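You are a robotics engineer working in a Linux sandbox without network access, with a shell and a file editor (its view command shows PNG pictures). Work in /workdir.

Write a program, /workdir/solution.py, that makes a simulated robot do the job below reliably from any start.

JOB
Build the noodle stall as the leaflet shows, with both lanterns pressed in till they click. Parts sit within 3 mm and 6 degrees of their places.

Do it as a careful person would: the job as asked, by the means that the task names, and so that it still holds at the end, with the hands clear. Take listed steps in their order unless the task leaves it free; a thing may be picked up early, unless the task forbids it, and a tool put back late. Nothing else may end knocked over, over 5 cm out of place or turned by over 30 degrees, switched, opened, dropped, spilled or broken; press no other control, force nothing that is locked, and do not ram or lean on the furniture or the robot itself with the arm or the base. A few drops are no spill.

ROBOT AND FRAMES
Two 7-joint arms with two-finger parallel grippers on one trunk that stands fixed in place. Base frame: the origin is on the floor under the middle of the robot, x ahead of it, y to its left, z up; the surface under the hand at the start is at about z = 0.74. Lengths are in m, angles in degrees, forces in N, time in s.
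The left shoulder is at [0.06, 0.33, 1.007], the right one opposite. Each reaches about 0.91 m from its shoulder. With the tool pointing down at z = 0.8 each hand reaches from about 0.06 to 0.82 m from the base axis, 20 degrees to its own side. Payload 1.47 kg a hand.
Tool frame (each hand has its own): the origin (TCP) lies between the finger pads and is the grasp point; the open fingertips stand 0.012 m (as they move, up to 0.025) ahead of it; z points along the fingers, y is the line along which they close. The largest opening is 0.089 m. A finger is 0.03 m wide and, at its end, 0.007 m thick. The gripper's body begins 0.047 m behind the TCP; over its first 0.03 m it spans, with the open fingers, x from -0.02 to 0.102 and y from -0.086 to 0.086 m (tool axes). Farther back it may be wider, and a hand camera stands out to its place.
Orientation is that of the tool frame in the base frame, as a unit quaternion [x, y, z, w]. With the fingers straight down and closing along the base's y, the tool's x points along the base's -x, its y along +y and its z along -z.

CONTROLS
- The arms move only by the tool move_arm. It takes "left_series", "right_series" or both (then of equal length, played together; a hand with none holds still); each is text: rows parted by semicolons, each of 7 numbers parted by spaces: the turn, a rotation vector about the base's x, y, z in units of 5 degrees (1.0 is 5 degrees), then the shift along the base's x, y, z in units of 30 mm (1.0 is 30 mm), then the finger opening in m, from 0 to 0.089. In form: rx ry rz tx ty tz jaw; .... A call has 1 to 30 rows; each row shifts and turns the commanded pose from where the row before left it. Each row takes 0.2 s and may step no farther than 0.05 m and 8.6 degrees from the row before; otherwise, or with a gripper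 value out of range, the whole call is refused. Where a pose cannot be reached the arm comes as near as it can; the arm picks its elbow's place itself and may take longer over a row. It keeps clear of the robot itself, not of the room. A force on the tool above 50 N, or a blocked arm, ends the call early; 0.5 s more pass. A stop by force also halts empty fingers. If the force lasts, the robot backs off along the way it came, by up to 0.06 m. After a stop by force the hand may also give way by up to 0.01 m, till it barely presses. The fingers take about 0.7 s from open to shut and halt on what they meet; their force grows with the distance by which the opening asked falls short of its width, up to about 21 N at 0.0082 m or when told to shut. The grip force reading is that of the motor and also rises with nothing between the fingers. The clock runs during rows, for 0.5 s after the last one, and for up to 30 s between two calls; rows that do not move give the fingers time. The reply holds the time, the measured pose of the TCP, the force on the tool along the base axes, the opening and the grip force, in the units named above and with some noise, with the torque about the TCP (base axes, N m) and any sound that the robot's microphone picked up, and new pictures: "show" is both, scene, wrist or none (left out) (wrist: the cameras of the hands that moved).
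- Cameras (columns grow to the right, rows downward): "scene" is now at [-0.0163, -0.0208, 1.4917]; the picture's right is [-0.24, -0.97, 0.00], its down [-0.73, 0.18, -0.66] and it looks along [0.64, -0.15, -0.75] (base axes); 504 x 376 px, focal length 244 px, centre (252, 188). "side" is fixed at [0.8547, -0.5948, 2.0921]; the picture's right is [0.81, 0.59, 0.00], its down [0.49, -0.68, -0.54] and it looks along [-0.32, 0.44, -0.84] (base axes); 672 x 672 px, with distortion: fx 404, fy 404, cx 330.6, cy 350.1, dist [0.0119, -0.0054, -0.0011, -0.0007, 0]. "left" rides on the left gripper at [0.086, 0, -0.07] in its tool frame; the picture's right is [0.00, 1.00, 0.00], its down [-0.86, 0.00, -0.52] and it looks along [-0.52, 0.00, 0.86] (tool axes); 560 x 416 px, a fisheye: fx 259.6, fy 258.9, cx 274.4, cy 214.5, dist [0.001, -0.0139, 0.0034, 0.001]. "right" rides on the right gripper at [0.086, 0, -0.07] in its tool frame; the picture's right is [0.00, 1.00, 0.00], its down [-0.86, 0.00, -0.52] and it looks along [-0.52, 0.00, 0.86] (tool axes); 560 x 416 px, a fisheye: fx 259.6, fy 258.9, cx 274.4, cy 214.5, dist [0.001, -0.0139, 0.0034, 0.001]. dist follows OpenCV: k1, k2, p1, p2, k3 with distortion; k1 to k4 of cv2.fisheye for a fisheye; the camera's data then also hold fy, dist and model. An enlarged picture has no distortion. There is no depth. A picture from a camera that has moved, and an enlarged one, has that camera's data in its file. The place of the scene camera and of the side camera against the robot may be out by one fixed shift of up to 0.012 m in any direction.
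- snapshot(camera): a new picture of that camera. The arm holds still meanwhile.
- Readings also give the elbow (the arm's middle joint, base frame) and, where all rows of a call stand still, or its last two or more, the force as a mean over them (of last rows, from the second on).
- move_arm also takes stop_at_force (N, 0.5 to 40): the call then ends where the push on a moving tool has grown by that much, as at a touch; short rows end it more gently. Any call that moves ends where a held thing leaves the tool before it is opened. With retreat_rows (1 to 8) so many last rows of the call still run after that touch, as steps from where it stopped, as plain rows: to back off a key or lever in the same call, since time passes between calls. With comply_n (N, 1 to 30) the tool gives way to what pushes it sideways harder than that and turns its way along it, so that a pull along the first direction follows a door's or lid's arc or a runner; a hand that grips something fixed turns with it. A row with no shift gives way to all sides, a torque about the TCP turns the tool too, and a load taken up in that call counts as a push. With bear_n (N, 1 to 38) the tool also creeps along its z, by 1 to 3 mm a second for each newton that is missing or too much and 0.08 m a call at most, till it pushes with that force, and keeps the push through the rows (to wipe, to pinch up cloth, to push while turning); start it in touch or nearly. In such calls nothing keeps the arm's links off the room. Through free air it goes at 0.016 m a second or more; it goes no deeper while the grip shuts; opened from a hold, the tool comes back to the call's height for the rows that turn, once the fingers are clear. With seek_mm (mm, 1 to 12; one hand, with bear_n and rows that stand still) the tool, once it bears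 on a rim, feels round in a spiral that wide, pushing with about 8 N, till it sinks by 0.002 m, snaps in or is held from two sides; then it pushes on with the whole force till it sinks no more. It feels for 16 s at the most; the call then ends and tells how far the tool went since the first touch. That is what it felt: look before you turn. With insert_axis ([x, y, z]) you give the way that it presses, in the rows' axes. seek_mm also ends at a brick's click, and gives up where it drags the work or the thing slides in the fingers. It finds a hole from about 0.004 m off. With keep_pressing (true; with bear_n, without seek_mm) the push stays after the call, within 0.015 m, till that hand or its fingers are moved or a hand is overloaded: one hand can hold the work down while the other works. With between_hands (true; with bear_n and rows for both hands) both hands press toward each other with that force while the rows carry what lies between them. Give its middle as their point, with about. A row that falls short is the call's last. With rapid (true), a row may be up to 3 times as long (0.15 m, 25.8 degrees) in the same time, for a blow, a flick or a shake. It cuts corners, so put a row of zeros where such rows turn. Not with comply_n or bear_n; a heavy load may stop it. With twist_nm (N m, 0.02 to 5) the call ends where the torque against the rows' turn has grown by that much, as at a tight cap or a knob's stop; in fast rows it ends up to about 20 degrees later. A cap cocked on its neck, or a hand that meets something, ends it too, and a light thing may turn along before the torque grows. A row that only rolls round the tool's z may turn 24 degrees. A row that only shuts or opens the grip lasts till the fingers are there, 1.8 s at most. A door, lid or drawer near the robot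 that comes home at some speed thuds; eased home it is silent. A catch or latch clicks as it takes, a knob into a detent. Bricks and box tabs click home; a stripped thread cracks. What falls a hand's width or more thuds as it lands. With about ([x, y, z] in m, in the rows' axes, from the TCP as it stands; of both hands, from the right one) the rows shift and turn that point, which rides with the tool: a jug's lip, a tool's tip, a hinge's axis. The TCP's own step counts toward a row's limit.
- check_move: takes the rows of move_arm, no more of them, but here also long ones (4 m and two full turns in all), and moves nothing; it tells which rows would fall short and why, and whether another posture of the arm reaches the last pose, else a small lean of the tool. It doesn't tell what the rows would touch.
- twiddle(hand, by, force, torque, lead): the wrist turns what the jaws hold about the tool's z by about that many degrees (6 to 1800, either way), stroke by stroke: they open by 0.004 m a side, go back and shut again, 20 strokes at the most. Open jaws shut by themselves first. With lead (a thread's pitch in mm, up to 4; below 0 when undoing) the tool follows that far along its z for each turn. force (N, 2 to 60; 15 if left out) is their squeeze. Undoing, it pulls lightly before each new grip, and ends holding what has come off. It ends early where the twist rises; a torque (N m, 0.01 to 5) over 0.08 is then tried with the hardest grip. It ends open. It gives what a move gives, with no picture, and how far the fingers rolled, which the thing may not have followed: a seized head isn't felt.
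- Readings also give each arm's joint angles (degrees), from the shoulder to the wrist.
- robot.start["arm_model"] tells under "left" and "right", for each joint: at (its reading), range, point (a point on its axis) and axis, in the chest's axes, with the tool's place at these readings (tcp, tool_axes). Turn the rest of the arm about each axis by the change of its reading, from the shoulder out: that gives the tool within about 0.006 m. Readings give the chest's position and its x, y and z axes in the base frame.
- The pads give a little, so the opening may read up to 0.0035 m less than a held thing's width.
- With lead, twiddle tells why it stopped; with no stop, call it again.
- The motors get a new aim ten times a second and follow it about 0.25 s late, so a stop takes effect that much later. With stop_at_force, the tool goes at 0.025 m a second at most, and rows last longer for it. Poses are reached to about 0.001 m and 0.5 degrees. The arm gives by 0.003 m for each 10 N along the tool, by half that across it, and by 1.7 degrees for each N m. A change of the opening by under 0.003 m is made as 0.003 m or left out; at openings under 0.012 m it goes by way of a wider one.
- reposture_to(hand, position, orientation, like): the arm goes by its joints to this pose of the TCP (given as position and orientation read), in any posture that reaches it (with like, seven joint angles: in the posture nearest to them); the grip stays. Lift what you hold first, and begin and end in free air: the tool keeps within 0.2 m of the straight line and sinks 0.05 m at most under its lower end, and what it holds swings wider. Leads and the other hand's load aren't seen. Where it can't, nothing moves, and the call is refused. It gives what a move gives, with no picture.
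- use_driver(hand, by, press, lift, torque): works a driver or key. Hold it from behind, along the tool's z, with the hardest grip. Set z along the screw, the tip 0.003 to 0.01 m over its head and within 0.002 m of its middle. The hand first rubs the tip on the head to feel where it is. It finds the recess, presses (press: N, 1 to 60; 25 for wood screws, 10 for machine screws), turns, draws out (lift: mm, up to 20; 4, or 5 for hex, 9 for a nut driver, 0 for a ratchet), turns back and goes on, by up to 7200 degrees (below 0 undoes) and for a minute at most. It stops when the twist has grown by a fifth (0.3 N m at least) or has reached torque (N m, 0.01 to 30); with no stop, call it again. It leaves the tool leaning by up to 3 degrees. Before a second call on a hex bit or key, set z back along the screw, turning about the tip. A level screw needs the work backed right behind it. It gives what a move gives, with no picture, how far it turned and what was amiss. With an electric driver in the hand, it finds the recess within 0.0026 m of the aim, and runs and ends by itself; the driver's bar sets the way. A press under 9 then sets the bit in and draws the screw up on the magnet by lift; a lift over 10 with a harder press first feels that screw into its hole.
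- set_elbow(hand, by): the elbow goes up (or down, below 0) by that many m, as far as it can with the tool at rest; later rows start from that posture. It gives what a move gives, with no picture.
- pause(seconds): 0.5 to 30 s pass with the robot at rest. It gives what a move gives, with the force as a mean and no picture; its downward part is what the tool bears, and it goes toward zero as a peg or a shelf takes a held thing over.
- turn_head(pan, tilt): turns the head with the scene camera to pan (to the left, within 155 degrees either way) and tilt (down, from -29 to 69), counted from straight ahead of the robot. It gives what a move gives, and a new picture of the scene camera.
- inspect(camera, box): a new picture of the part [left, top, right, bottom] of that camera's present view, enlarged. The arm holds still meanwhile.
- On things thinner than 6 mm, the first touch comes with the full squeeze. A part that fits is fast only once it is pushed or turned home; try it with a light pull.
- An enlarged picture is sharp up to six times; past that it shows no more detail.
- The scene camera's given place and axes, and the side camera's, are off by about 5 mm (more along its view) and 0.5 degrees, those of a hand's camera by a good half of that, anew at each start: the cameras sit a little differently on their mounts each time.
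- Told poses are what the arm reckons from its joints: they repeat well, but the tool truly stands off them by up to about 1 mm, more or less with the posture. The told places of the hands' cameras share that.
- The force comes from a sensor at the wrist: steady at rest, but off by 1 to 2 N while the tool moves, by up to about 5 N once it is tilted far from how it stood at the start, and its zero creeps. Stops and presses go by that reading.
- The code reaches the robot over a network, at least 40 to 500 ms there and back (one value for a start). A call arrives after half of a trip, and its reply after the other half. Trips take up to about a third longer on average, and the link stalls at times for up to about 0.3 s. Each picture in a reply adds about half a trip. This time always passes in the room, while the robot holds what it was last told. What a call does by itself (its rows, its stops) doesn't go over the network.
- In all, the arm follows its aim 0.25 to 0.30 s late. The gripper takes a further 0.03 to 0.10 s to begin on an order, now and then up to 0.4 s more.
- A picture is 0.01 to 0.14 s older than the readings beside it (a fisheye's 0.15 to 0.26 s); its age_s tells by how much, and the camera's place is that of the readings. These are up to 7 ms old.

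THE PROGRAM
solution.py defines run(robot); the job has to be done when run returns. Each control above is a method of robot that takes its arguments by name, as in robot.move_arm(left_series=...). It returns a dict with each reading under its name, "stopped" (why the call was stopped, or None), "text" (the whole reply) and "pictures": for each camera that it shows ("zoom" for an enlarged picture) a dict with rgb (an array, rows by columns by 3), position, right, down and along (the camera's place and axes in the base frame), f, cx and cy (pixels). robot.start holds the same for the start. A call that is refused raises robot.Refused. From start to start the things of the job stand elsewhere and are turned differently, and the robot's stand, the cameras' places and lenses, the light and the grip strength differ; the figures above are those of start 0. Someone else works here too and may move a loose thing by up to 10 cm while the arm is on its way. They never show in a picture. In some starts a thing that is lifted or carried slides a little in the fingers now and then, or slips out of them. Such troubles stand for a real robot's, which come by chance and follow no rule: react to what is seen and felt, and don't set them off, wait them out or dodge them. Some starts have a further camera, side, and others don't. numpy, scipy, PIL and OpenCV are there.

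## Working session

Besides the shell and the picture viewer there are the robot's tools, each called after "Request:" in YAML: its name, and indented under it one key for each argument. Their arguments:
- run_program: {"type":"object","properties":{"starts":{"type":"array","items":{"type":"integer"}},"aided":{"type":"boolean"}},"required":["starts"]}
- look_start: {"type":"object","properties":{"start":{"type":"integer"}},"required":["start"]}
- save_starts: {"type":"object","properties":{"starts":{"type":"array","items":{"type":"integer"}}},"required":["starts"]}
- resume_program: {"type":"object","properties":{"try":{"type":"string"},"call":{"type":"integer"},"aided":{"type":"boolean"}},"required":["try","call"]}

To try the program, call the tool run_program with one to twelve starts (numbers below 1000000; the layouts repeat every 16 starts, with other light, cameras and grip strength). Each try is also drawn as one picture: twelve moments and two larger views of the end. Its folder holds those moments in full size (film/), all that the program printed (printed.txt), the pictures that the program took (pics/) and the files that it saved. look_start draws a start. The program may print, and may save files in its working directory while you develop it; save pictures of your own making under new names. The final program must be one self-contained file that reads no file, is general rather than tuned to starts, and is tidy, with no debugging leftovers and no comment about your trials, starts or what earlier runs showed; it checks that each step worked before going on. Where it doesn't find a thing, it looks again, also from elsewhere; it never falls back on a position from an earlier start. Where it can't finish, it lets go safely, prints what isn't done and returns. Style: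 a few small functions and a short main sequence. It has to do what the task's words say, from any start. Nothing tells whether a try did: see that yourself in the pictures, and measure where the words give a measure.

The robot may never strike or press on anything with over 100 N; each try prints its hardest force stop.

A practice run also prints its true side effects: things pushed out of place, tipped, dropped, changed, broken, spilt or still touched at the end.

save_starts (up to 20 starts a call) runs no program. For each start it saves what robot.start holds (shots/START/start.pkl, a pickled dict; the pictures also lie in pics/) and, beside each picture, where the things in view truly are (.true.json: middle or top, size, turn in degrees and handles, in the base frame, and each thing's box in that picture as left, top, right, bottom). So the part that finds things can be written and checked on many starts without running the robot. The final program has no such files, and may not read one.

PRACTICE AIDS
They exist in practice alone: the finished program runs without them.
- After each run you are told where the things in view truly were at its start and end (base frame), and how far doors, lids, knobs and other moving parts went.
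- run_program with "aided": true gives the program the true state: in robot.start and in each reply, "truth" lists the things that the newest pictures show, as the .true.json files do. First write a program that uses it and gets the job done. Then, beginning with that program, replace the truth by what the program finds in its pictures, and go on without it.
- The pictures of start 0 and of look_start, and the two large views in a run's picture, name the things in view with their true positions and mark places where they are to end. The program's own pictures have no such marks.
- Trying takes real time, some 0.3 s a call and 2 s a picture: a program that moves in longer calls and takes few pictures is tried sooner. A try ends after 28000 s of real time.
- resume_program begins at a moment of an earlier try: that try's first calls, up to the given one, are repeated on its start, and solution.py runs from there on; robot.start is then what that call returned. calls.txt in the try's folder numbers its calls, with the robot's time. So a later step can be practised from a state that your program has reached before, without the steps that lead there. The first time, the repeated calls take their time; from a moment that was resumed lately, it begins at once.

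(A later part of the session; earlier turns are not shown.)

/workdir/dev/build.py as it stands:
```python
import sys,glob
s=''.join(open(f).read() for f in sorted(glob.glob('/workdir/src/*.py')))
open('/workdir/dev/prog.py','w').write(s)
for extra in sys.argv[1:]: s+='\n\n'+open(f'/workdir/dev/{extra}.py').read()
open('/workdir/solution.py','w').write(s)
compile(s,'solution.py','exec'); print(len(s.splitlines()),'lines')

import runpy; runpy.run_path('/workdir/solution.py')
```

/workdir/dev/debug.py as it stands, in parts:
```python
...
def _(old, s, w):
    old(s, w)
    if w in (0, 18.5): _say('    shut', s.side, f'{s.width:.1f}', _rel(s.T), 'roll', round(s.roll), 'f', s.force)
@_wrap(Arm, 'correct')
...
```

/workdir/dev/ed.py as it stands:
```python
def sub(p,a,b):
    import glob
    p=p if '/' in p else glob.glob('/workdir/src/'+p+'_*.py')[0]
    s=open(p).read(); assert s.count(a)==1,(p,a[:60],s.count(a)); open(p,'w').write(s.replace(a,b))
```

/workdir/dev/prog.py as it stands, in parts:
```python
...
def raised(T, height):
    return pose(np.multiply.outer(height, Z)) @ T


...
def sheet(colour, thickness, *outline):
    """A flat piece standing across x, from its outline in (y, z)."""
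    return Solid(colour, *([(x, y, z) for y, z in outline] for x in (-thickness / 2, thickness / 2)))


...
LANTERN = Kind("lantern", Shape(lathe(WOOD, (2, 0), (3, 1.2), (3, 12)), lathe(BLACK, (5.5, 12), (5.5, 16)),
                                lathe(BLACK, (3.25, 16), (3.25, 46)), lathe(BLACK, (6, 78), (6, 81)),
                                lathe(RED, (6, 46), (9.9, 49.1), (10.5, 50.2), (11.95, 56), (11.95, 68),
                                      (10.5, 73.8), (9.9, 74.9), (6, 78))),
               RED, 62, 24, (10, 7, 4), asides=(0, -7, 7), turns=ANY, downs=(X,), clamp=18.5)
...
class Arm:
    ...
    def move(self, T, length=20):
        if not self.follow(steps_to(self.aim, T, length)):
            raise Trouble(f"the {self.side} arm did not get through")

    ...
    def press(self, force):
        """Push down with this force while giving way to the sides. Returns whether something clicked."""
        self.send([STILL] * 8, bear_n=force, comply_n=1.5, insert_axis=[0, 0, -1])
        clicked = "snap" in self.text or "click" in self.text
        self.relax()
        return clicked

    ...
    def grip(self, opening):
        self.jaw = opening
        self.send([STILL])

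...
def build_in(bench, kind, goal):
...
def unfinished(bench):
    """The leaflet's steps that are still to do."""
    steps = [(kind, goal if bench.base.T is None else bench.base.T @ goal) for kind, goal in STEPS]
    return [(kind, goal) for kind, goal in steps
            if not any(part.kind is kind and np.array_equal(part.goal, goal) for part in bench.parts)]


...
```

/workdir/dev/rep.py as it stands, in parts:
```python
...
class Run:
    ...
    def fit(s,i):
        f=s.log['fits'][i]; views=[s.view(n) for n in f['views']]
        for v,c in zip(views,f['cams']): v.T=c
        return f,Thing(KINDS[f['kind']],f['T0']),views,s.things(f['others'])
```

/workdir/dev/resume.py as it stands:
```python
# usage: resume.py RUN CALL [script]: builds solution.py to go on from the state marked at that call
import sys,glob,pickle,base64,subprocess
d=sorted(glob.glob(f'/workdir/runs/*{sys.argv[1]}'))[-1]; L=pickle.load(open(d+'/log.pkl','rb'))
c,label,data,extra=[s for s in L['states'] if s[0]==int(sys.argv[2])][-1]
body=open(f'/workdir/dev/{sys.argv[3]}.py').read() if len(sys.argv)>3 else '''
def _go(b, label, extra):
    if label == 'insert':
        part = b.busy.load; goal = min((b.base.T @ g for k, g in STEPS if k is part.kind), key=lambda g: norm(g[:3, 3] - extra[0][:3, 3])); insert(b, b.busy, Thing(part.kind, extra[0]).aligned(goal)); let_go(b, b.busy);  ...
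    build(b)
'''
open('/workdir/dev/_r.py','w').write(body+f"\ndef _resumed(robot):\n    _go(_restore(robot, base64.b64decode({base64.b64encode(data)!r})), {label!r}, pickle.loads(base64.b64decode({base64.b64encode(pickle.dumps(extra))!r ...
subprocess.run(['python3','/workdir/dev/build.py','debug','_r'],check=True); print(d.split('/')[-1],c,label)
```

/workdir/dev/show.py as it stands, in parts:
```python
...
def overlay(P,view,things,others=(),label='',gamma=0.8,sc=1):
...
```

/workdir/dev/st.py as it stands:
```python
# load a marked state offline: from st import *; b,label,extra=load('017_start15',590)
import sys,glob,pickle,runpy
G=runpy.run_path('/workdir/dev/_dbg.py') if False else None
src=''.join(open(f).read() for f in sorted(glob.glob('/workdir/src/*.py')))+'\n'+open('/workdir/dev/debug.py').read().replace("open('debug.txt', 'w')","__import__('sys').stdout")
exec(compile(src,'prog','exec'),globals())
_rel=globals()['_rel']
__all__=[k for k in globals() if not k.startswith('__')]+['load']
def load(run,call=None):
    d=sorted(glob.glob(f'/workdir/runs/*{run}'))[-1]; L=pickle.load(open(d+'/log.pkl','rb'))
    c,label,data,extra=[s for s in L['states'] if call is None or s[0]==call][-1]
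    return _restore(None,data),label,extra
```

```bash
cd /workdir/runs; awk '/STEP lantern/{p=1} p' 039_start62/debug.txt | grep -v "off by\|joints\|corrected" | tail -n +12 | head -70 | cut -c1-170; for s in 65 66; do echo == $s; grep "TROUBLE\|plan \|heard\|DONE gable\|DONE roof\|DONE sign\|DONE lant" 039_start$s/debug.txt | cut -c1-150; done
```

```text
[925|613]   find#11 lantern 225 [  17.5 -360.4  -13.6] tilt 80.8 yaw -111.5
[925|613]   plan lantern [  17.5 -360.4  -13.6] tilt 80.8 yaw -111.5 cost 1.2 final False 13s
[938|616]   fit#285 lantern [226] 0.75 moved [-0.1  0.  -1.8] [ 0.3 -0.3  1.4]
[938|616]   fit#287 lantern [226] 0.75 moved [-0.1  0.1 -1.9] [ 0.2 -0.4  1.4]
[939|617]     shut right 0.0 [ -41.6 -394.5   79.5] tilt 0.2 yaw -15.2 roll -8 f [ 0.3  0.2 -0.1]
[945|619]     lower 15.0 F3: went 9.5 hit True f [0.1 0.1 0.4] 
[953|624]   find#12 lantern 227 [  18.5 -361.3  -13.6] tilt 80.9 yaw -110.2
[953|624]   plan lantern [  18.5 -361.3  -13.6] tilt 80.9 yaw -110.2 cost 1.2 final False 12s
[965|627]   fit#289 lantern [228] 0.81 moved [-0.7 -0.2 -1.7] [ 0.2 -0.1  1.6]
[966|628]     shut right 0.0 [ -40.8 -394.2   78.9] tilt 0.1 yaw -44.8 roll 22 f [ 0.1  0.3 -0.4]
[971|630]     lower 15.0 F3: went 9.9 hit True f [ 0.3 -0.1 -0.3] 
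[979|635]   find#13 lantern 229 [  18.5 -364.3  -11.9] tilt 83.2 yaw -103.8
[979|635]   plan lantern [  18.5 -364.3  -11.9] tilt 83.2 yaw -103.8 cost 1.2 final False 11s
[992|638]   fit#291 lantern [230] 0.46 moved [-0.   1.  -1.3] [ 0.2 -0.4  0.8]
[992|638]   fit#292 lantern [230] 0.47 moved [-0.4 -0.3 -0.6] [ 0.2 -0.5  0.1]
[992|638]   fit#293 lantern [230] 0.62 moved [-0.3  1.1 -1.5] [ 1.1 -1.8  3.2]
[992|638]   fit#294 lantern [230] 0.74 moved [-1.  -0.6 -1.5] [ 1.  -1.6 -0. ]
[994|639]     shut right 0.0 [ -42.  -395.2   78.6] tilt 0.1 yaw 30.0 roll -54 f [ 0.4 -0.1 -0.4]
[999|641]     lower 15.0 F3: went 9.7 hit True f [0.3 0.  0.4] 
[1001|642]     lower 23.1 F10: went -1.8 hit True f [-0.3 -0.7  1.5] 
[1006|646]   find#14 lantern 231 [  17.7 -360.    -9.3] tilt 85.7 yaw -88.5
[1006|646]   plan lantern [  17.7 -360.    -9.3] tilt 85.7 yaw -88.5 cost 1.2 final False 12s
[1019|649]   fit#295 lantern [232] 0.76 moved [ 0.1  0.5 -0.8] [-0.5  0.5 -1.2]
[1020|650]     shut right 0.0 [ -37.6 -391.7   78.6] tilt 0.1 yaw -15.1 roll -8 f [ 0.6  0.8 -0.4]
[1029|655]     lower 15.0 F3: went 9.0 hit True f [0.2 0.  0.4] 
[1037|660]   find#15 lantern 233 [  17.7 -362.3  -10. ] tilt 85.1 yaw -87.6
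[1037|660]   plan lantern [  17.7 -362.3  -10. ] tilt 85.1 yaw -87.6 cost 25.3 final False 11s
[1051|663]   fit#297 lantern [234] 0.51 moved [-1.  -0.5 -1.8] [ 0.5 -0.8  0. ]
[1051|663]   fit#298 lantern [234] 0.61 moved [0.4 0.3 0.1] [ 1.  -1.8  0. ]
[1051|663]   fit#299 lantern [234] 0.89 moved [-0.6 -0.1 -1.2] [ 1.9 -4.   0. ]
[1058|667]     shut right 22.8 [ -40.1 -400.9    9.9] tilt 1.4 yaw -145.2 roll 122 f [ 0.5  0.2 -0.2]
[1068|672]     lower 16.5 F6: went 16.6 hit False f [ 0.3  0.5 -0.6] [-112.3 -328.4   -7. ] tilt 82.5 yaw -51.6
[1070|673]     lower 12.0 F4: went 6.0 hit True f [0.  0.2 0.1] [-111.7 -328.4  -13. ] tilt 82.5 yaw -51.6
[1080|680]   find#16 lantern 235 [-110.1 -328.5  -12.2] tilt 82.7 yaw -50.5
[1091|684]   fit#301 lantern [236] 0.88 moved [-0.9  0.  -1.3] [-1.2  0.2  0.4]
[1101|691]     shut right 22.8 [-120.1 -396.7   14.4] tilt 21.1 yaw 81.9 roll -147 f [ 0.2 -0.2 -0.4]
[1116|699]   fit#305 base [240] 0.17 moved [0.1 0.1 0. ] [ 0. -0.  0.]
[1116|699]   sight foot [ 0.85 -0.03 28.13] rot [ 0.02  0.26 -0.03] | seat 
[1126|704]     lower 20.5 F6: went 14.6 hit True f [1.7 0.5 0.3] [-86.8  86.1 -10.1] tilt 0.1 yaw -22.2
[1127|705]     shut right 23.1 [-102.9   95.6   62.3] tilt 60.0 yaw 149.0 roll -33 f [ 1.8  0.4 -0.3]
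[1129|706]     !  | heard: snap
[1134|710]       relax from f [-0.1  0.  23.9] went [-0.  -0.5  0.4] [0.4  1.24 0.6 ]
[1134|710]     press (25,) went [-0.59  0.01 -2.6 ] f [ 2.4  3.1 -0.3] [-85.9  84.5 -12.2] tilt 1.6 yaw -22.2
[1139|718]   fit#310 base [244] 0.14 moved [ 0.2 -0.   0.1] [ 0.  0. -0.]
[1139|718]   fit#311 lantern [241, 242, 243] 0.91 moved [-0.1  0.3  0.5] [1.1 0.9 0. ]
[1139|718]   DONE lantern foot [-0.05 -0.    0.34] rot [-0.06 -0.18  0.01]
[1139|718] STEP lantern [-87. -86. -12.] tilt 0.0 yaw -0.0
[1139|718]   plan lantern [ -22.3 -291.2  -13.7] tilt 81.0 yaw -65.2 cost 1.7 final False 6s
[1163|723]   fit#312 lantern [245] 0.84 moved [-1.5  1.  -0.9] [ 0.4 -0.2 -0. ]
[1164|724]     shut right 0.0 [ -40.4 -357.7   76.2] tilt 0.3 yaw -45.1 roll 25 f [ 0.3  0.3 -0.6]
[1169|726]     lower 15.0 F3: went 10.0 hit True f [0.6 0.3 0.2] 
[1178|731]   find#17 lantern 246 [ -23.1 -289.7  -13. ] tilt 82.2 yaw -60.7
[1178|731]   plan lantern [ -23.1 -289.7  -13. ] tilt 82.2 yaw -60.7 cost 1.9 final False 9s
[1189|734]   fit#314 lantern [247] 0.79 moved [-0.7  0.2 -1.6] [-0.7  0.2  0.1]
[1191|735]     shut right 0.0 [ -40.6 -354.9   77.6] tilt 0.4 yaw 30.0 roll -50 f [ 0.4 -0.2 -0.3]
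[1197|738]     lower 15.0 F3: went 8.8 hit True f [ 0.3 -0.1  0. ] 
[1206|743]   find#18 lantern 248 [ -23.8 -291.5  -11.9] tilt 83.3 yaw -56.4
[1206|743]   plan lantern [ -23.8 -291.5  -11.9] tilt 83.3 yaw -56.4 cost 2.0 final False 11s
[1218|746]   fit#316 lantern [249] 0.53 moved [-0.1 -0.9 -0.5] [ 2.  -0.2  1.8]
[1218|746]   fit#317 lantern [249] 0.52 moved [-0.   0.5 -0.5] [ 1.  -0.3 -0.4]
[1218|746]   fit#318 lantern [249] 0.53 moved [ 0.1 -0.1 -0.8] [1.  0.5 2.4]
[1218|746]   fit#319 lantern [249] 0.54 moved [-0.   0.  -0.1] [ 0.2 -0.  -0.1]
[1220|747]     shut right 0.0 [ -41.6 -357.2   77.4] tilt 0.3 yaw -45.0 roll 26 f [ 0.3  0.3 -0.3]
[1227|750]     lower 15.0 F3: went 10.1 hit True f [0.3 0.1 1. ] 
[1235|755]   find#19 lantern 250 [ -22.4 -288.4  -12.8] tilt 82.3 yaw -57.1
[1235|755]   plan lantern [ -22.4 -288.4  -12.8] tilt 82.3 yaw -57.1 cost 1.7 final False 10s
[1246|759]     shut right 0.0 [ -34.3 -354.2   77.4] tilt 0.1 yaw -44.8 roll 26 f [ 0.2  0.3 -0.1]
[1252|762]     lower 15.0 F3: went 10.1 hit True f [0.3 0.2 0.3] 
[1261|767]   find#20 lantern 252 [ -23.4 -289.9  -10.4] tilt 84.8 yaw -44.5
[1261|767]   plan lantern [ -23.4 -289.9  -10.4] tilt 84.8 yaw -44.5 cost 1.7 final False 8s
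== 65
[797|573]   plan lantern [ -42.5 -406.8  -18.5] tilt 87.2 yaw 15.7 cost 10.2 final False 14s
[823|579]   plan lantern [ -37.4 -403.3  -17.2] tilt 88.5 yaw 24.3 cost 9.8 final False 15s
[915|624]     !  | heard: snap
[924|636]   DONE lantern foot [ 0.11 -0.    0.27] rot [ 0.1  -0.12  0.11]
[924|636]   plan lantern [-121.3 -370.9  -14.5] tilt 82.0 yaw 47.8 cost 23.7 final False 5s
[981|661]   plan lantern [-158.9 -408.2  -13.2] tilt 83.3 yaw 103.2 cost 9.3 final True 5s
[1022|684]     !  | heard: snap
[1031|696]   DONE lantern foot [-0.11  0.17  0.45] rot [-0.09  0.19  0.11]
[1116|758]   DONE gable beam foot [ 0.16 -0.11  0.59] rot [-0.84 -0.07 -0.14]
[1220|848]   DONE gable beam foot [0.07 0.03 0.33] rot [-0.07 -0.2  -0.1 ]
[1328|927]   DONE roof foot [-0.1  -0.79  1.53] rot [-0.03  0.75 -0.04]
[1388|967]   DONE sign foot [-0.45  0.12  2.34] rot [-0.44  0.02 -0.37]
== 66
[388|185]   plan stool [  91.4 -236.2  -19.3] tilt 81.0 yaw -58.8 cost 17.4 final False 9s
[1223|652]     !  | heard: snap
[1235|664]   DONE lantern foot [ 0.31 -0.42  0.21] rot [-0.38 -0.31 -0.03]
[1235|664]   plan lantern [  50.3 -329.8  -14.2] tilt 82.2 yaw -150.7 cost 4.8 final False 5s
[1273|676]   plan lantern [  49.1 -330.   -13.6] tilt 82.8 yaw -147.9 cost 4.4 final False 10s
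[1302|688]   plan lantern [  51.2 -327.8  -14.9] tilt 80.8 yaw -152.1 cost 3.0 final False 9s
[1331|700]   plan lantern [  48.5 -332.4  -14.7] tilt 81.3 yaw -153.2 cost 5.6 final False 8s
[1340|703]   plan lantern [  50.7 -326.2  -11.9] tilt 85.6 yaw -132.0 cost 3.6 final False 4s
[1368|717]   plan lantern [  54.1 -330.5   -7.8] tilt 88.6 yaw -113.8 cost 4.3 final False 10s
[1398|728]   plan lantern [  57.2 -328.3  -14.8] tilt 81.3 yaw -148.4 cost 4.1 final False 10s
[1427|739]   plan lantern [  56.3 -328.   -10.1] tilt 84.9 yaw -133.1 cost 3.4 final False 9s
[1456|750]   plan lantern [  59.4 -330.   -14.6] tilt 81.8 yaw -142.6 cost 4.8 final False 11s
[1490|762]   plan lantern [  62.3 -330.9  -14.4] tilt 81.9 yaw -142.1 cost 5.9 final False 10s
[1520|774]   plan lantern [  60.9 -330.7  -14.3] tilt 82.1 yaw -140.8 cost 5.4 final False 10s
[1550|785]   plan lantern [  60.9 -332.7   -7.5] tilt 87.5 yaw -116.2 cost 35.2 final False 13s
[1656|836]     !  | heard: snap
[1668|848]   DONE lantern foot [0.06 0.02 0.29] rot [-0.01  0.01 -0.06]
[1744|888]   DONE gable beam foot [-0.03  0.17  0.25] rot [-0.34  0.1   0.14]
[1797|923]   DONE gable beam foot [0.2  0.24 0.36] rot [ 0.24 -0.03  0.27]
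[1941|1010]   DONE roof foot [0.88 0.21 0.58] rot [-0.12 -0.69  0.23]
[1999|1046]   DONE sign foot [ 0.49 -0.07  2.01] rot [-0.35 -0.17  0.25]
```

```bash
cd /workdir/dev; python3 - <<'EOF'
from ed import sub
sub('b','''    clamp     how far the fingers are told to shut on it
''','''    squeeze   how much narrower than it the fingers are told to shut
''')
sub('b','play=4, clamp=0):','play=4, squeeze=99):')
sub('b','self.holds, self.clamp = bites, shifts, asides, holds, clamp','self.holds, self.squeeze = bites, shifts, asides, holds, squeeze')
sub('b','downs=(X,), clamp=18.5)','downs=(X,), squeeze=5.5,\n               holds=[(0, 22, X), (0, 14, X), (0, 6, X)])')
sub('g','''    if kind.clamp:
''','''    if arm.jaw:
''')
sub('g','arm.grip(part.kind.clamp)','arm.grip(max(width - part.kind.squeeze, 0))')
EOF
sed -i "s/if w in (0, 18.5): _say/if w < s.width - 1.5 or w == 0: _say/" debug.py; python3 build.py debug; grep -n "fit#312\|fit#28[0-4]" ../runs/039_start62/debug.txt | head -3;  grep -n "fit#" ../runs/039_start66/debug.txt | awk -F'[][|]' '$2>1235 && $2<1270' | head -2; (OMP_NUM_THREADS=1 python3 ps.py 032_start50 032_start49 > o1.txt &  OMP_NUM_THREADS=1 python3 ps.py 031_start46 039_start62 > o2.txt; wait); cat o1.txt o2.txt
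```

```text
1915 lines
239:[907|602]   fit#281 lantern [224] 0.73 moved [-0.6  0.5 -1.5] [-0.1  0.5  1.5]
240:[907|602]   fit#283 lantern [224] 0.75 moved [-0.6  0.5 -1.5] [-0.2  0.6  1.5]
298:[1163|723]   fit#312 lantern [245] 0.84 moved [-1.5  1.  -0.9] [ 0.4 -0.2 -0. ]
032_start50 57s [stool aside 14] [lantern aside 19]
032_start49 44s [lantern aside 10] [lantern aside 16]
031_start46 48s [lantern aside 16]
039_start62 30s [lantern aside 15]
```

```bash
cd /workdir/dev; python3 - <<'EOF'
from rep import *
ims=[]
for run,idx in (('039_start62',(283,312)),('039_start66',None),('039_start65',None)):
    r=Run(run)
    if idx is None:
        L=[i for i,f in enumerate(r.log['fits']) if f['kind']=='lantern' and len(f['views'])==1]
        idx=(L[0],) if '65' in run else ([i for i in L if r.log['fits'][i]['views'][0]>r.log['fits'][L[0]]['views'][0]+8][0],)
    for i in idx:
        f,t,views,others=r.fit(i); t.T=f['T']
        ims.append(overlay(P,views[-1],[t],others+[t],f"{run} {i} {f['r']:.2f}",gamma=0.6))
sheet(ims,4,sc=0.7)
EOF
```

```text
(no output)
```

View /workdir/v.png

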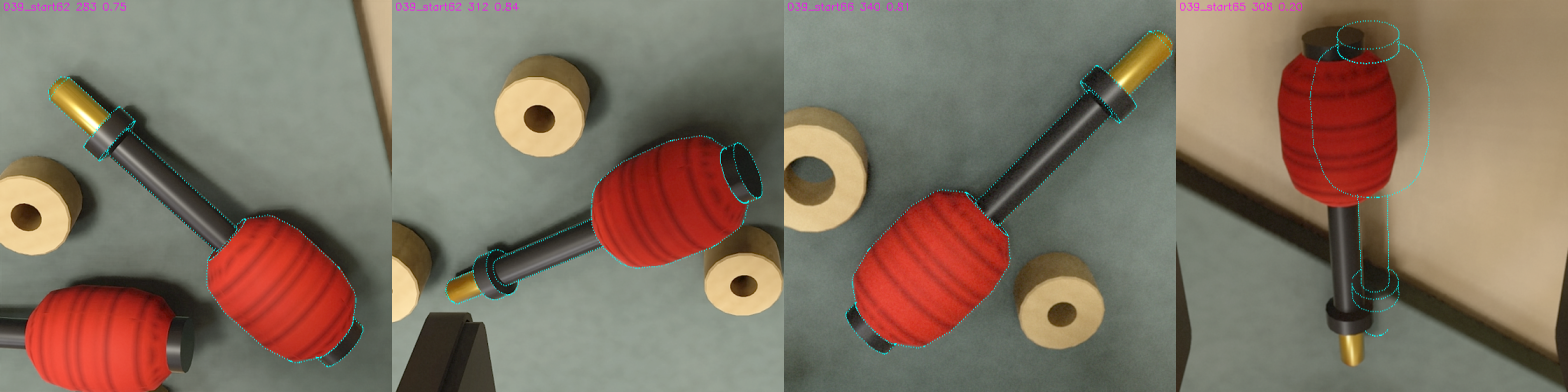

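```bash
cd /workdir/dev; python3 - <<'EOF'
from ed import sub
sub('g','''        shift = (move.there - move.here)[:3, 3] * (1, 1, 0) - Z
''','''        shift = (move.there - move.here)[:3, 3] * (1, 1, 0)
        arm.move(raised(arm.aim, -1.5))
''')
EOF
grep "STEP lantern" ../runs/039_start6[26]/debug.txt; cat > x4.py <<'EOF'
def _go(b, label, extra):
    for kind, goal in unfinished(b):
        if kind is LANTERN: build_in(b, kind, goal)
EOF
python3 resume.py 039_start62 $(grep -m1 "STEP lantern" ../runs/039_start62/debug.txt | sed 's/.*|\([0-9]*\)\].*STEP.*/\1/') x4
```

```text
../runs/039_start62/debug.txt:[850|584] STEP lantern [-87.  86. -12.] tilt 0.0 yaw -0.0
../runs/039_start62/debug.txt:[1139|718] STEP lantern [-87. -86. -12.] tilt 0.0 yaw -0.0
../runs/039_start66/debug.txt:[1152|619] STEP lantern [-87.  86. -12.] tilt 0.0 yaw -0.0
../runs/039_start66/debug.txt:[1235|664] STEP lantern [-87. -86. -12.] tilt 0.0 yaw -0.0
1924 lines
039_start62 584 step
```

Request:
resume_program:
  try: "039_start62"
  call: 584

```text
start 62: the program ran to its end; ended at 1046 s after 100 calls; force stops 0; side effects: none; picture: runs/040_start62/film.png
truly, at the start (base frame, m): stall post middle [0.58, -0.272, 0.817], turned -90.0 degrees; stall post middle [0.58, -0.332, 0.817], turned -90.0 degrees; stall post middle [0.58, -0.392, 0.817], turned -90.0 degrees; stall post middle [0.58, -0.452, 0.817], turned -90.0 degrees; peg stool middle [0.696, -0.373, 0.761], turned 110.0 degrees; peg stool middle [0.516, -0.287, 0.77], turned 10.0 degrees; peg stool middle [0.418, -0.469, 0.77], turned 64.0 degrees; menu wall middle [0.41, 0.193, 0.803], turned -90.0 degrees; window wall middle [0.362, 0.243, 0.788], turned -90.0 degrees; window wall middle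 [0.362, 0.143, 0.788], turned -90.0 degrees; counter block middle [0.348, 0.062, 0.775], turned -171.0 degrees; counter plank middle [0.315, -0.102, 0.762], turned -90.0 degrees; noodle pot middle [0.294, -0.253, 0.764], turned -58.0 degrees; gable beam middle [0.309, -0.358, 0.774], turned 170.0 degrees; gable beam middle [0.417, -0.316, 0.774], turned 166.0 degrees; shop curtain middle [0.362, -0.377, 0.77], turned -90.0 degrees
truly, at the end (base frame, m): stall post middle [0.478, -0.026, 0.823], turned -58.0 degrees; stall post middle [0.573, -0.027, 0.823], turned -57.0 degrees; stall post middle [0.478, -0.186, 0.823], turned -58.0 degrees; stall post middle [0.573, -0.187, 0.823], turned -59.0 degrees; peg stool middle [0.438, -0.061, 0.776], turned -7.0 degrees; peg stool middle [0.438, -0.153, 0.776], turned 34.0 degrees; peg stool middle [0.438, -0.107, 0.776], turned 110.0 degrees; menu wall middle [0.573, -0.107, 0.809], turned -90.0 degrees; window wall middle [0.53, -0.187, 0.794], turned -180.0 degrees; window wall middle [0.529, -0.027, 0.794], turned 180.0 degrees; counter block middle [0.477, -0.107, 0.781], turned 90.0 degrees; counter plank middle [0.478, -0.106, 0.81], turned -90.0 degrees; noodle pot middle [0.479, -0.106, 0.822], turned -50.0 degrees; gable beam middle [0.309, -0.358, 0.774], turned 170.0 degrees; gable beam middle [0.417, -0.316, 0.774], turned 166.0 degrees; shop curtain middle [0.362, -0.377, 0.77], turned -90.0 degrees
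```

```bash
cd /workdir/runs; grep -v "off by\|joints\|corrected\|base \[" 040_start62/debug.txt | cut -c1-160 | head -60
```

```text
[0|584] STEP lantern [-87.  86. -12.] tilt 0.0 yaw -0.0
[0|584]   plan lantern [ -22.3 -291.2  -13.7] tilt 81.0 yaw -65.2 cost 14.6 final False 13s
[878|590]   fit#0 lantern [0] 0.83 moved [ 0.4  0.5 -0.5] [ 0.4 -0.  -0.5]
[886|594]     shut right 11.1 [ -27.7 -314.1   10.5] tilt 6.6 yaw -105.0 roll 84 f [ 0.3  0.4 -0.1]
[899|600]     lower 17.0 F6: went 17.3 hit False f [ 0.1  0.5 -0.2] [-216.1   72.6   -7.7] tilt 81.5 yaw 93.5
[902|601]     lower 12.0 F4: went 6.0 hit True f [0.2 0.3 0.3] [-215.7   73.1  -13.8] tilt 81.4 yaw 93.2
[912|608]   find#0 lantern 1 [-212.4   75.2   -4.4] tilt 89.8 yaw 144.3
[921|611]   fit#2 lantern [2] 0.90 moved [-0.2  1.3 -1. ] [-0.3  0.5 -0.1]
[928|615]     shut right 22.8 [ -41.2 -394.2   13.4] tilt 41.2 yaw 31.4 roll -139 f [ 1.   0.1 -0.6]
[943|623]   fit#7 lantern [3, 4, 5] 0.87 moved [ 1.2 -0.5  0.5] [0.2 1.  0.1]
[943|623]   sight foot [ 0.67  0.19 27.81] rot [ 0.4   0.43 -0.07] | seat 
[953|628]     lower 21.5 F6: went 16.3 hit True f [0.9 0.1 0.4] [-86.5  86.1 -10.7] tilt 0.3 yaw -7.6
[954|629]     shut right 23.1 [-105.    91.4   59.5] tilt 40.9 yaw 164.6 roll -51 f [ 1.3  0.2 -0.5]
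[957|630]     !  | heard: snap
[961|634]       relax from f [-0.5 -1.4 23.2] went [-1.6  -0.9   0.19] [0.34 1.2  0.19]
[961|634]     press (25,) went [-0.7  -0.19 -2.5 ] f [2.4 3.1 1.4] [-85.4  84.4 -12.6] tilt 2.1 yaw -8.0
[966|642]   fit#12 lantern [7, 8, 9] 0.88 moved [-0.3  0.3  1.1] [ 1.2  1.3 -0.5]
[966|642]   DONE lantern foot [-0.06  0.02  0.44] rot [-0.   -0.41 -0.05]
[966|642] STEP lantern [-87. -86. -12.] tilt 0.0 yaw -0.0
[997|650]   fit#13 lantern [11] 0.77 moved [ 0.3 -2.1  0.3] [-1.9  1.3  0.7]
[1008|657]     shut left 23.7 [-171.7  132.1   12.9] tilt 52.8 yaw -123.9 roll 157 f [ 0.4  0.  -0.2]
[1023|667]   fit#18 lantern [12, 13, 14] 0.87 moved [1.6 0.1 0.1] [-1.1  2.6 -0.2]
[1023|667]   sight foot [-3.64 -0.4  26.34] rot [-0.88  2.64  0.08] | seat 
[1031|670]     lower 20.8 F6: went 15.2 hit True f [-0.2 -0.4  0.7] [-86.4 -86.3 -10.4] tilt 0.0 yaw 22.3
[1032|671]     shut left 24.0 [-105.9  -91.1   59.2] tilt 43.4 yaw -164.7 roll 78 f [ 0.9 -0.5  0.2]
[1035|672]     !  | heard: snap
[1039|676]       relax from f [-0.7  2.2 21.3] went [-0.1  0.5  0.2] [-0.08  0.87 -0.1 ]
[1039|676]     press (25,) went [ 0.91  0.3  -6.7 ] f [ 0.6 -2.4  2.4] [-84.4 -84.3 -16.5] tilt 1.9 yaw 22.4
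[1045|684]   fit#23 lantern [16, 17, 18] 0.51 moved [-0.9 -0.3  1.1] [-1.   0.4 -0.1]
[1045|684]   DONE lantern foot [ 1.3   0.35 -3.35] rot [ 0.19 -1.06  0.06]
[1045|684] end 963s real
```

```bash
cd /workdir/dev; python3 - <<'EOF'
from ed import sub
sub('g','(arm.press(25) or arm.press(32) or','(arm.press(20) or arm.press(28) or')
sub('e','on_mat = ((x > -230) & (x < 80)','on_mat = ((x > (-205 if part.kind.round else -230)) & (x < 80)')
EOF
python3 build.py debug
```

```text
1916 lines
```

Request:
run_program:
  starts: [52,53,54,55,64]

```text
start 52: the program ran to its end; ended at 1633 s after 941 calls; force stops 0; side effects: none; picture: runs/041_start52/film.png
truly, at the start (base frame, m): stall post middle [0.68, -0.322, 0.817], turned -90.0 degrees; stall post middle [0.68, -0.382, 0.817], turned -90.0 degrees; stall post middle [0.68, -0.442, 0.817], turned -90.0 degrees; stall post middle [0.68, -0.502, 0.817], turned -90.0 degrees; peg stool middle [0.726, -0.29, 0.761], turned 94.0 degrees; peg stool middle [0.762, -0.483, 0.761], turned 13.0 degrees; peg stool middle [0.603, -0.587, 0.761], turned 53.0 degrees; menu wall middle [0.51, 0.143, 0.803], turned -90.0 degrees; window wall middle [0.462, 0.193, 0.788], turned -90.0 degrees; window wall middle [0.462, 0.093, 0.788], turned -90.0 degrees; counter block middle [0.474, -0.152, 0.775], turned -90.0 degrees; counter plank middle [0.415, -0.152, 0.762], turned -90.0 degrees; noodle pot middle [0.392, -0.276, 0.764], turned -1.0 degrees; gable beam middle [0.565, -0.382, 0.774], turned 0.0 degrees; gable beam middle [0.515, -0.382, 0.774], turned 0.0 degrees; shop curtain middle [0.462, -0.427, 0.77], turned -90.0 degrees
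truly, at the end (base frame, m): stall post middle [0.577, -0.077, 0.823], turned -58.0 degrees; stall post middle [0.673, -0.237, 0.823], turned -74.0 degrees; stall post middle [0.673, -0.077, 0.823], turned -59.0 degrees; stall post middle [0.577, -0.237, 0.823], turned -61.0 degrees; peg stool middle [0.538, -0.111, 0.776], turned -110.0 degrees; peg stool middle [0.538, -0.203, 0.776], turned -33.0 degrees; peg stool middle [0.538, -0.156, 0.776], turned 137.0 degrees; menu wall middle [0.675, -0.157, 0.809], turned -90.0 degrees; window wall middle [0.629, -0.077, 0.794], turned 180.0 degrees; window wall middle [0.629, -0.237, 0.794], turned 180.0 degrees; counter block middle [0.577, -0.156, 0.781], turned -90.0 degrees; counter plank middle [0.577, -0.156, 0.81], turned -90.0 degrees; noodle pot middle [0.577, -0.156, 0.822], turned 30.0 degrees; gable beam middle [0.626, -0.076, 0.904], turned 90.0 degrees; gable beam middle [0.625, -0.237, 0.904], turned 90.0 degrees; shop curtain middle [0.566, -0.157, 0.876], turned -90.0 degrees
Trying again: the stool slipped out of the fingers.
The stall is built.

start 53: the program ran to its end; ended at 1524 s after 867 calls; force stops 0; side effects: none; picture: runs/041_start53/film.png
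truly, at the start (base frame, m): stall post middle [0.53, -0.372, 0.817], turned -90.0 degrees; stall post middle [0.53, -0.432, 0.817], turned -90.0 degrees; stall post middle [0.53, -0.492, 0.817], turned -90.0 degrees; stall post middle [0.53, -0.552, 0.817], turned -90.0 degrees; peg stool middle [0.489, -0.373, 0.77], turned -19.0 degrees; peg stool middle [0.651, -0.517, 0.761], turned -69.0 degrees; peg stool middle [0.547, -0.62, 0.77], turned -47.0 degrees; menu wall middle [0.36, 0.093, 0.803], turned -90.0 degrees; window wall middle [0.312, 0.143, 0.788], turned -90.0 degrees; window wall middle [0.312, 0.043, 0.788], turned -90.0 degrees; counter block middle [0.324, -0.202, 0.775], turned -90.0 degrees; counter plank middle [0.265, -0.202, 0.762], turned -90.0 degrees; noodle pot middle [0.274, -0.421, 0.764], turned 101.0 degrees; gable beam middle [0.415, -0.432, 0.774], turned 0.0 degrees; gable beam middle [0.365, -0.432, 0.774], turned 0.0 degrees; shop curtain middle [0.312, -0.477, 0.77], turned -90.0 degrees
truly, at the end (base frame, m): stall post middle [0.524, -0.286, 0.823], turned -75.0 degrees; stall post middle [0.427, -0.127, 0.823], turned -44.0 degrees; stall post middle [0.428, -0.287, 0.823], turned -60.0 degrees; stall post middle [0.523, -0.126, 0.823], turned -43.0 degrees; peg stool middle [0.389, -0.253, 0.776], turned -143.0 degrees; peg stool middle [0.388, -0.207, 0.776], turned -130.0 degrees; peg stool middle [0.388, -0.161, 0.776], turned -116.0 degrees; menu wall middle [0.526, -0.206, 0.809], turned -90.0 degrees; window wall middle [0.481, -0.286, 0.794], turned 180.0 degrees; window wall middle [0.48, -0.127, 0.794], turned -180.0 degrees; counter block middle [0.428, -0.207, 0.781], turned -90.0 degrees; counter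 plank middle [0.428, -0.207, 0.81], turned -90.0 degrees; noodle pot middle [0.427, -0.207, 0.822], turned 49.0 degrees; gable beam middle [0.476, -0.126, 0.904], turned 90.0 degrees; gable beam middle [0.476, -0.287, 0.904], turned 90.0 degrees; shop curtain middle [0.416, -0.206, 0.876], turned -90.0 degrees
The stall is built.

start 54: the program ran to its end; ended at 1637 s after 958 calls; force stops 0; side effects: none; picture: runs/041_start54/film.png
truly, at the start (base frame, m): stall post middle [0.63, -0.322, 0.817], turned -90.0 degrees; stall post middle [0.63, -0.382, 0.817], turned -90.0 degrees; stall post middle [0.63, -0.442, 0.817], turned -90.0 degrees; stall post middle [0.63, -0.502, 0.817], turned -90.0 degrees; peg stool middle [0.684, -0.387, 0.761], turned -140.0 degrees; peg stool middle [0.685, -0.468, 0.761], turned -40.0 degrees; peg stool middle [0.371, -0.424, 0.77], turned -103.0 degrees; menu wall middle [0.46, 0.143, 0.803], turned -90.0 degrees; window wall middle [0.412, 0.193, 0.788], turned -90.0 degrees; window wall middle [0.412, 0.093, 0.788], turned -90.0 degrees; counter block middle [0.566, 0.042, 0.775], turned -112.0 degrees; counter plank middle [0.365, -0.152, 0.762], turned -90.0 degrees; noodle pot middle [0.31, -0.324, 0.751], turned 85.0 degrees; gable beam middle [0.515, -0.382, 0.774], turned 0.0 degrees; gable beam middle [0.465, -0.382, 0.774], turned 0.0 degrees; shop curtain middle [0.412, -0.427, 0.77], turned -90.0 degrees
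truly, at the end (base frame, m): stall post middle [0.527, -0.077, 0.823], turned -60.0 degrees; stall post middle [0.623, -0.077, 0.823], turned -58.0 degrees; stall post middle [0.527, -0.237, 0.823], turned -77.0 degrees; stall post middle [0.623, -0.237, 0.823], turned -60.0 degrees; peg stool middle [0.488, -0.111, 0.776], turned -25.0 degrees; peg stool middle [0.488, -0.203, 0.776], turned -71.0 degrees; peg stool middle [0.488, -0.157, 0.776], turned -73.0 degrees; menu wall middle [0.623, -0.156, 0.809], turned -90.0 degrees; window wall middle [0.58, -0.237, 0.794], turned -180.0 degrees; window wall middle [0.58, -0.077, 0.794], turned -180.0 degrees; counter block middle [0.528, -0.157, 0.781], turned -90.0 degrees; counter plank middle [0.527, -0.157, 0.81], turned -90.0 degrees; noodle pot middle [0.527, -0.156, 0.822], turned 33.0 degrees; gable beam middle [0.576, -0.076, 0.904], turned 90.0 degrees; gable beam middle [0.576, -0.237, 0.904], turned 90.0 degrees; shop curtain middle [0.516, -0.157, 0.876], turned -90.0 degrees
Trying again: the stool slipped out of the fingers.
The stall is built.

start 55: the program ran to its end; ended at 1475 s after 956 calls; force stops 0; side effects: none; picture: runs/041_start55/film.png
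truly, at the start (base frame, m): stall post middle [0.68, -0.272, 0.817], turned -90.0 degrees; stall post middle [0.68, -0.332, 0.817], turned -90.0 degrees; stall post middle [0.68, -0.392, 0.817], turned -90.0 degrees; stall post middle [0.68, -0.452, 0.817], turned -90.0 degrees; peg stool middle [0.735, -0.281, 0.753], turned 82.0 degrees; peg stool middle [0.768, -0.408, 0.761], turned 139.0 degrees; peg stool middle [0.666, -0.546, 0.761], turned 54.0 degrees; menu wall middle [0.51, 0.193, 0.803], turned -90.0 degrees; window wall middle [0.462, 0.243, 0.788], turned -90.0 degrees; window wall middle [0.462, 0.143, 0.788], turned -90.0 degrees; counter block middle [0.545, 0.052, 0.775], turned 174.0 degrees; counter plank middle [0.415, -0.102, 0.762], turned -90.0 degrees; noodle pot middle [0.606, -0.251, 0.764], turned 56.0 degrees; gable beam middle [0.565, -0.332, 0.774], turned 0.0 degrees; gable beam middle [0.515, -0.332, 0.774], turned 0.0 degrees; shop curtain middle [0.462, -0.377, 0.77], turned -90.0 degrees
truly, at the end (base frame, m): stall post middle [0.577, -0.187, 0.823], turned -54.0 degrees; stall post middle [0.673, -0.027, 0.823], turned -61.0 degrees; stall post middle [0.577, -0.027, 0.823], turned -61.0 degrees; stall post middle [0.673, -0.187, 0.823], turned -59.0 degrees; peg stool middle [0.538, -0.153, 0.776], turned -99.0 degrees; peg stool middle [0.538, -0.061, 0.776], turned 117.0 degrees; peg stool middle [0.538, -0.107, 0.776], turned 71.0 degrees; menu wall middle [0.675, -0.106, 0.809], turned -90.0 degrees; window wall middle [0.629, -0.027, 0.794], turned -180.0 degrees; window wall middle [0.63, -0.187, 0.794], turned 180.0 degrees; counter block middle [0.577, -0.107, 0.781], turned 90.0 degrees; counter plank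 middle [0.578, -0.107, 0.81], turned -90.0 degrees; noodle pot middle [0.578, -0.106, 0.822], turned 56.0 degrees; gable beam middle [0.626, -0.027, 0.904], turned 91.0 degrees; gable beam middle [0.626, -0.187, 0.904], turned 90.0 degrees; shop curtain middle [0.566, -0.107, 0.876], turned -90.0 degrees
The stall is built.

start 64: the program ran to its end; ended at 1456 s after 921 calls; force stops 0; side effects: none; picture: runs/041_start64/film.png
truly, at the start (base frame, m): stall post middle [0.73, -0.322, 0.817], turned -90.0 degrees; stall post middle [0.73, -0.382, 0.817], turned -90.0 degrees; stall post middle [0.73, -0.442, 0.817], turned -90.0 degrees; stall post middle [0.73, -0.502, 0.817], turned -90.0 degrees; peg stool middle [0.672, -0.404, 0.77], turned -91.0 degrees; peg stool middle [0.778, -0.344, 0.761], turned -42.0 degrees; peg stool middle [0.553, -0.587, 0.761], turned -111.0 degrees; menu wall middle [0.56, 0.143, 0.803], turned -90.0 degrees; window wall middle [0.512, 0.193, 0.788], turned -90.0 degrees; window wall middle [0.512, 0.093, 0.788], turned -90.0 degrees; counter block middle [0.541, -0.13, 0.775], turned 89.0 degrees; counter plank middle [0.465, -0.152, 0.762], turned -90.0 degrees; noodle pot middle [0.417, -0.136, 0.755], turned 30.0 degrees; gable beam middle [0.596, -0.364, 0.774], turned 151.0 degrees; gable beam middle [0.448, -0.363, 0.774], turned -26.0 degrees; shop curtain middle [0.512, -0.427, 0.77], turned -90.0 degrees
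truly, at the end (base frame, m): stall post middle [0.627, -0.237, 0.823], turned -11.0 degrees; stall post middle [0.723, -0.077, 0.823], turned -74.0 degrees; stall post middle [0.723, -0.237, 0.823], turned -46.0 degrees; stall post middle [0.627, -0.077, 0.823], turned -45.0 degrees; peg stool middle [0.588, -0.111, 0.776], turned -80.0 degrees; peg stool middle [0.588, -0.202, 0.776], turned -165.0 degrees; peg stool middle [0.588, -0.157, 0.776], turned -62.0 degrees; menu wall middle [0.723, -0.157, 0.809], turned -90.0 degrees; window wall middle [0.68, -0.077, 0.794], turned -180.0 degrees; window wall middle [0.68, -0.237, 0.794], turned -180.0 degrees; counter block middle [0.627, -0.157, 0.781], turned 90.0 degrees; counter plank middle [0.627, -0.156, 0.81], turned -90.0 degrees; noodle pot middle [0.628, -0.156, 0.822], turned 82.0 degrees; gable beam middle [0.676, -0.076, 0.904], turned -90.0 degrees; gable beam middle [0.676, -0.236, 0.904], turned -90.0 degrees; shop curtain middle [0.617, -0.157, 0.876], turned -90.0 degrees
Trying again: the lantern slipped out of the fingers.
The stall is built.
```

```bash
cd /workdir; ls; ls runs | tail -12; wc -l src/*.py; cat dev/build.py
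```

```text
all_scene.png
dev
pics
runs
shots
solution.py
src
start0
truth_all.txt
v.png
v1.png
036_start50
037_start48
038_start45
039_start62
039_start65
039_start66
040_start62
041_start52
041_start53
041_start54
041_start55
041_start64
  187 src/a_geometry.py
  178 src/b_kit.py
  284 src/c_vision.py
  251 src/d_arm.py
  305 src/e_plan.py
  221 src/f_bench.py
  318 src/g_job.py
 1744 total
import sys,glob
s=''.join(open(f).read() for f in sorted(glob.glob('/workdir/src/*.py')))
open('/workdir/dev/prog.py','w').write(s)
for extra in sys.argv[1:]: s+='\n\n'+open(f'/workdir/dev/{extra}.py').read()
open('/workdir/solution.py','w').write(s)
compile(s,'solution.py','exec'); print(len(s.splitlines()),'lines')

import runpy; runpy.run_path('/workdir/solution.py')
```

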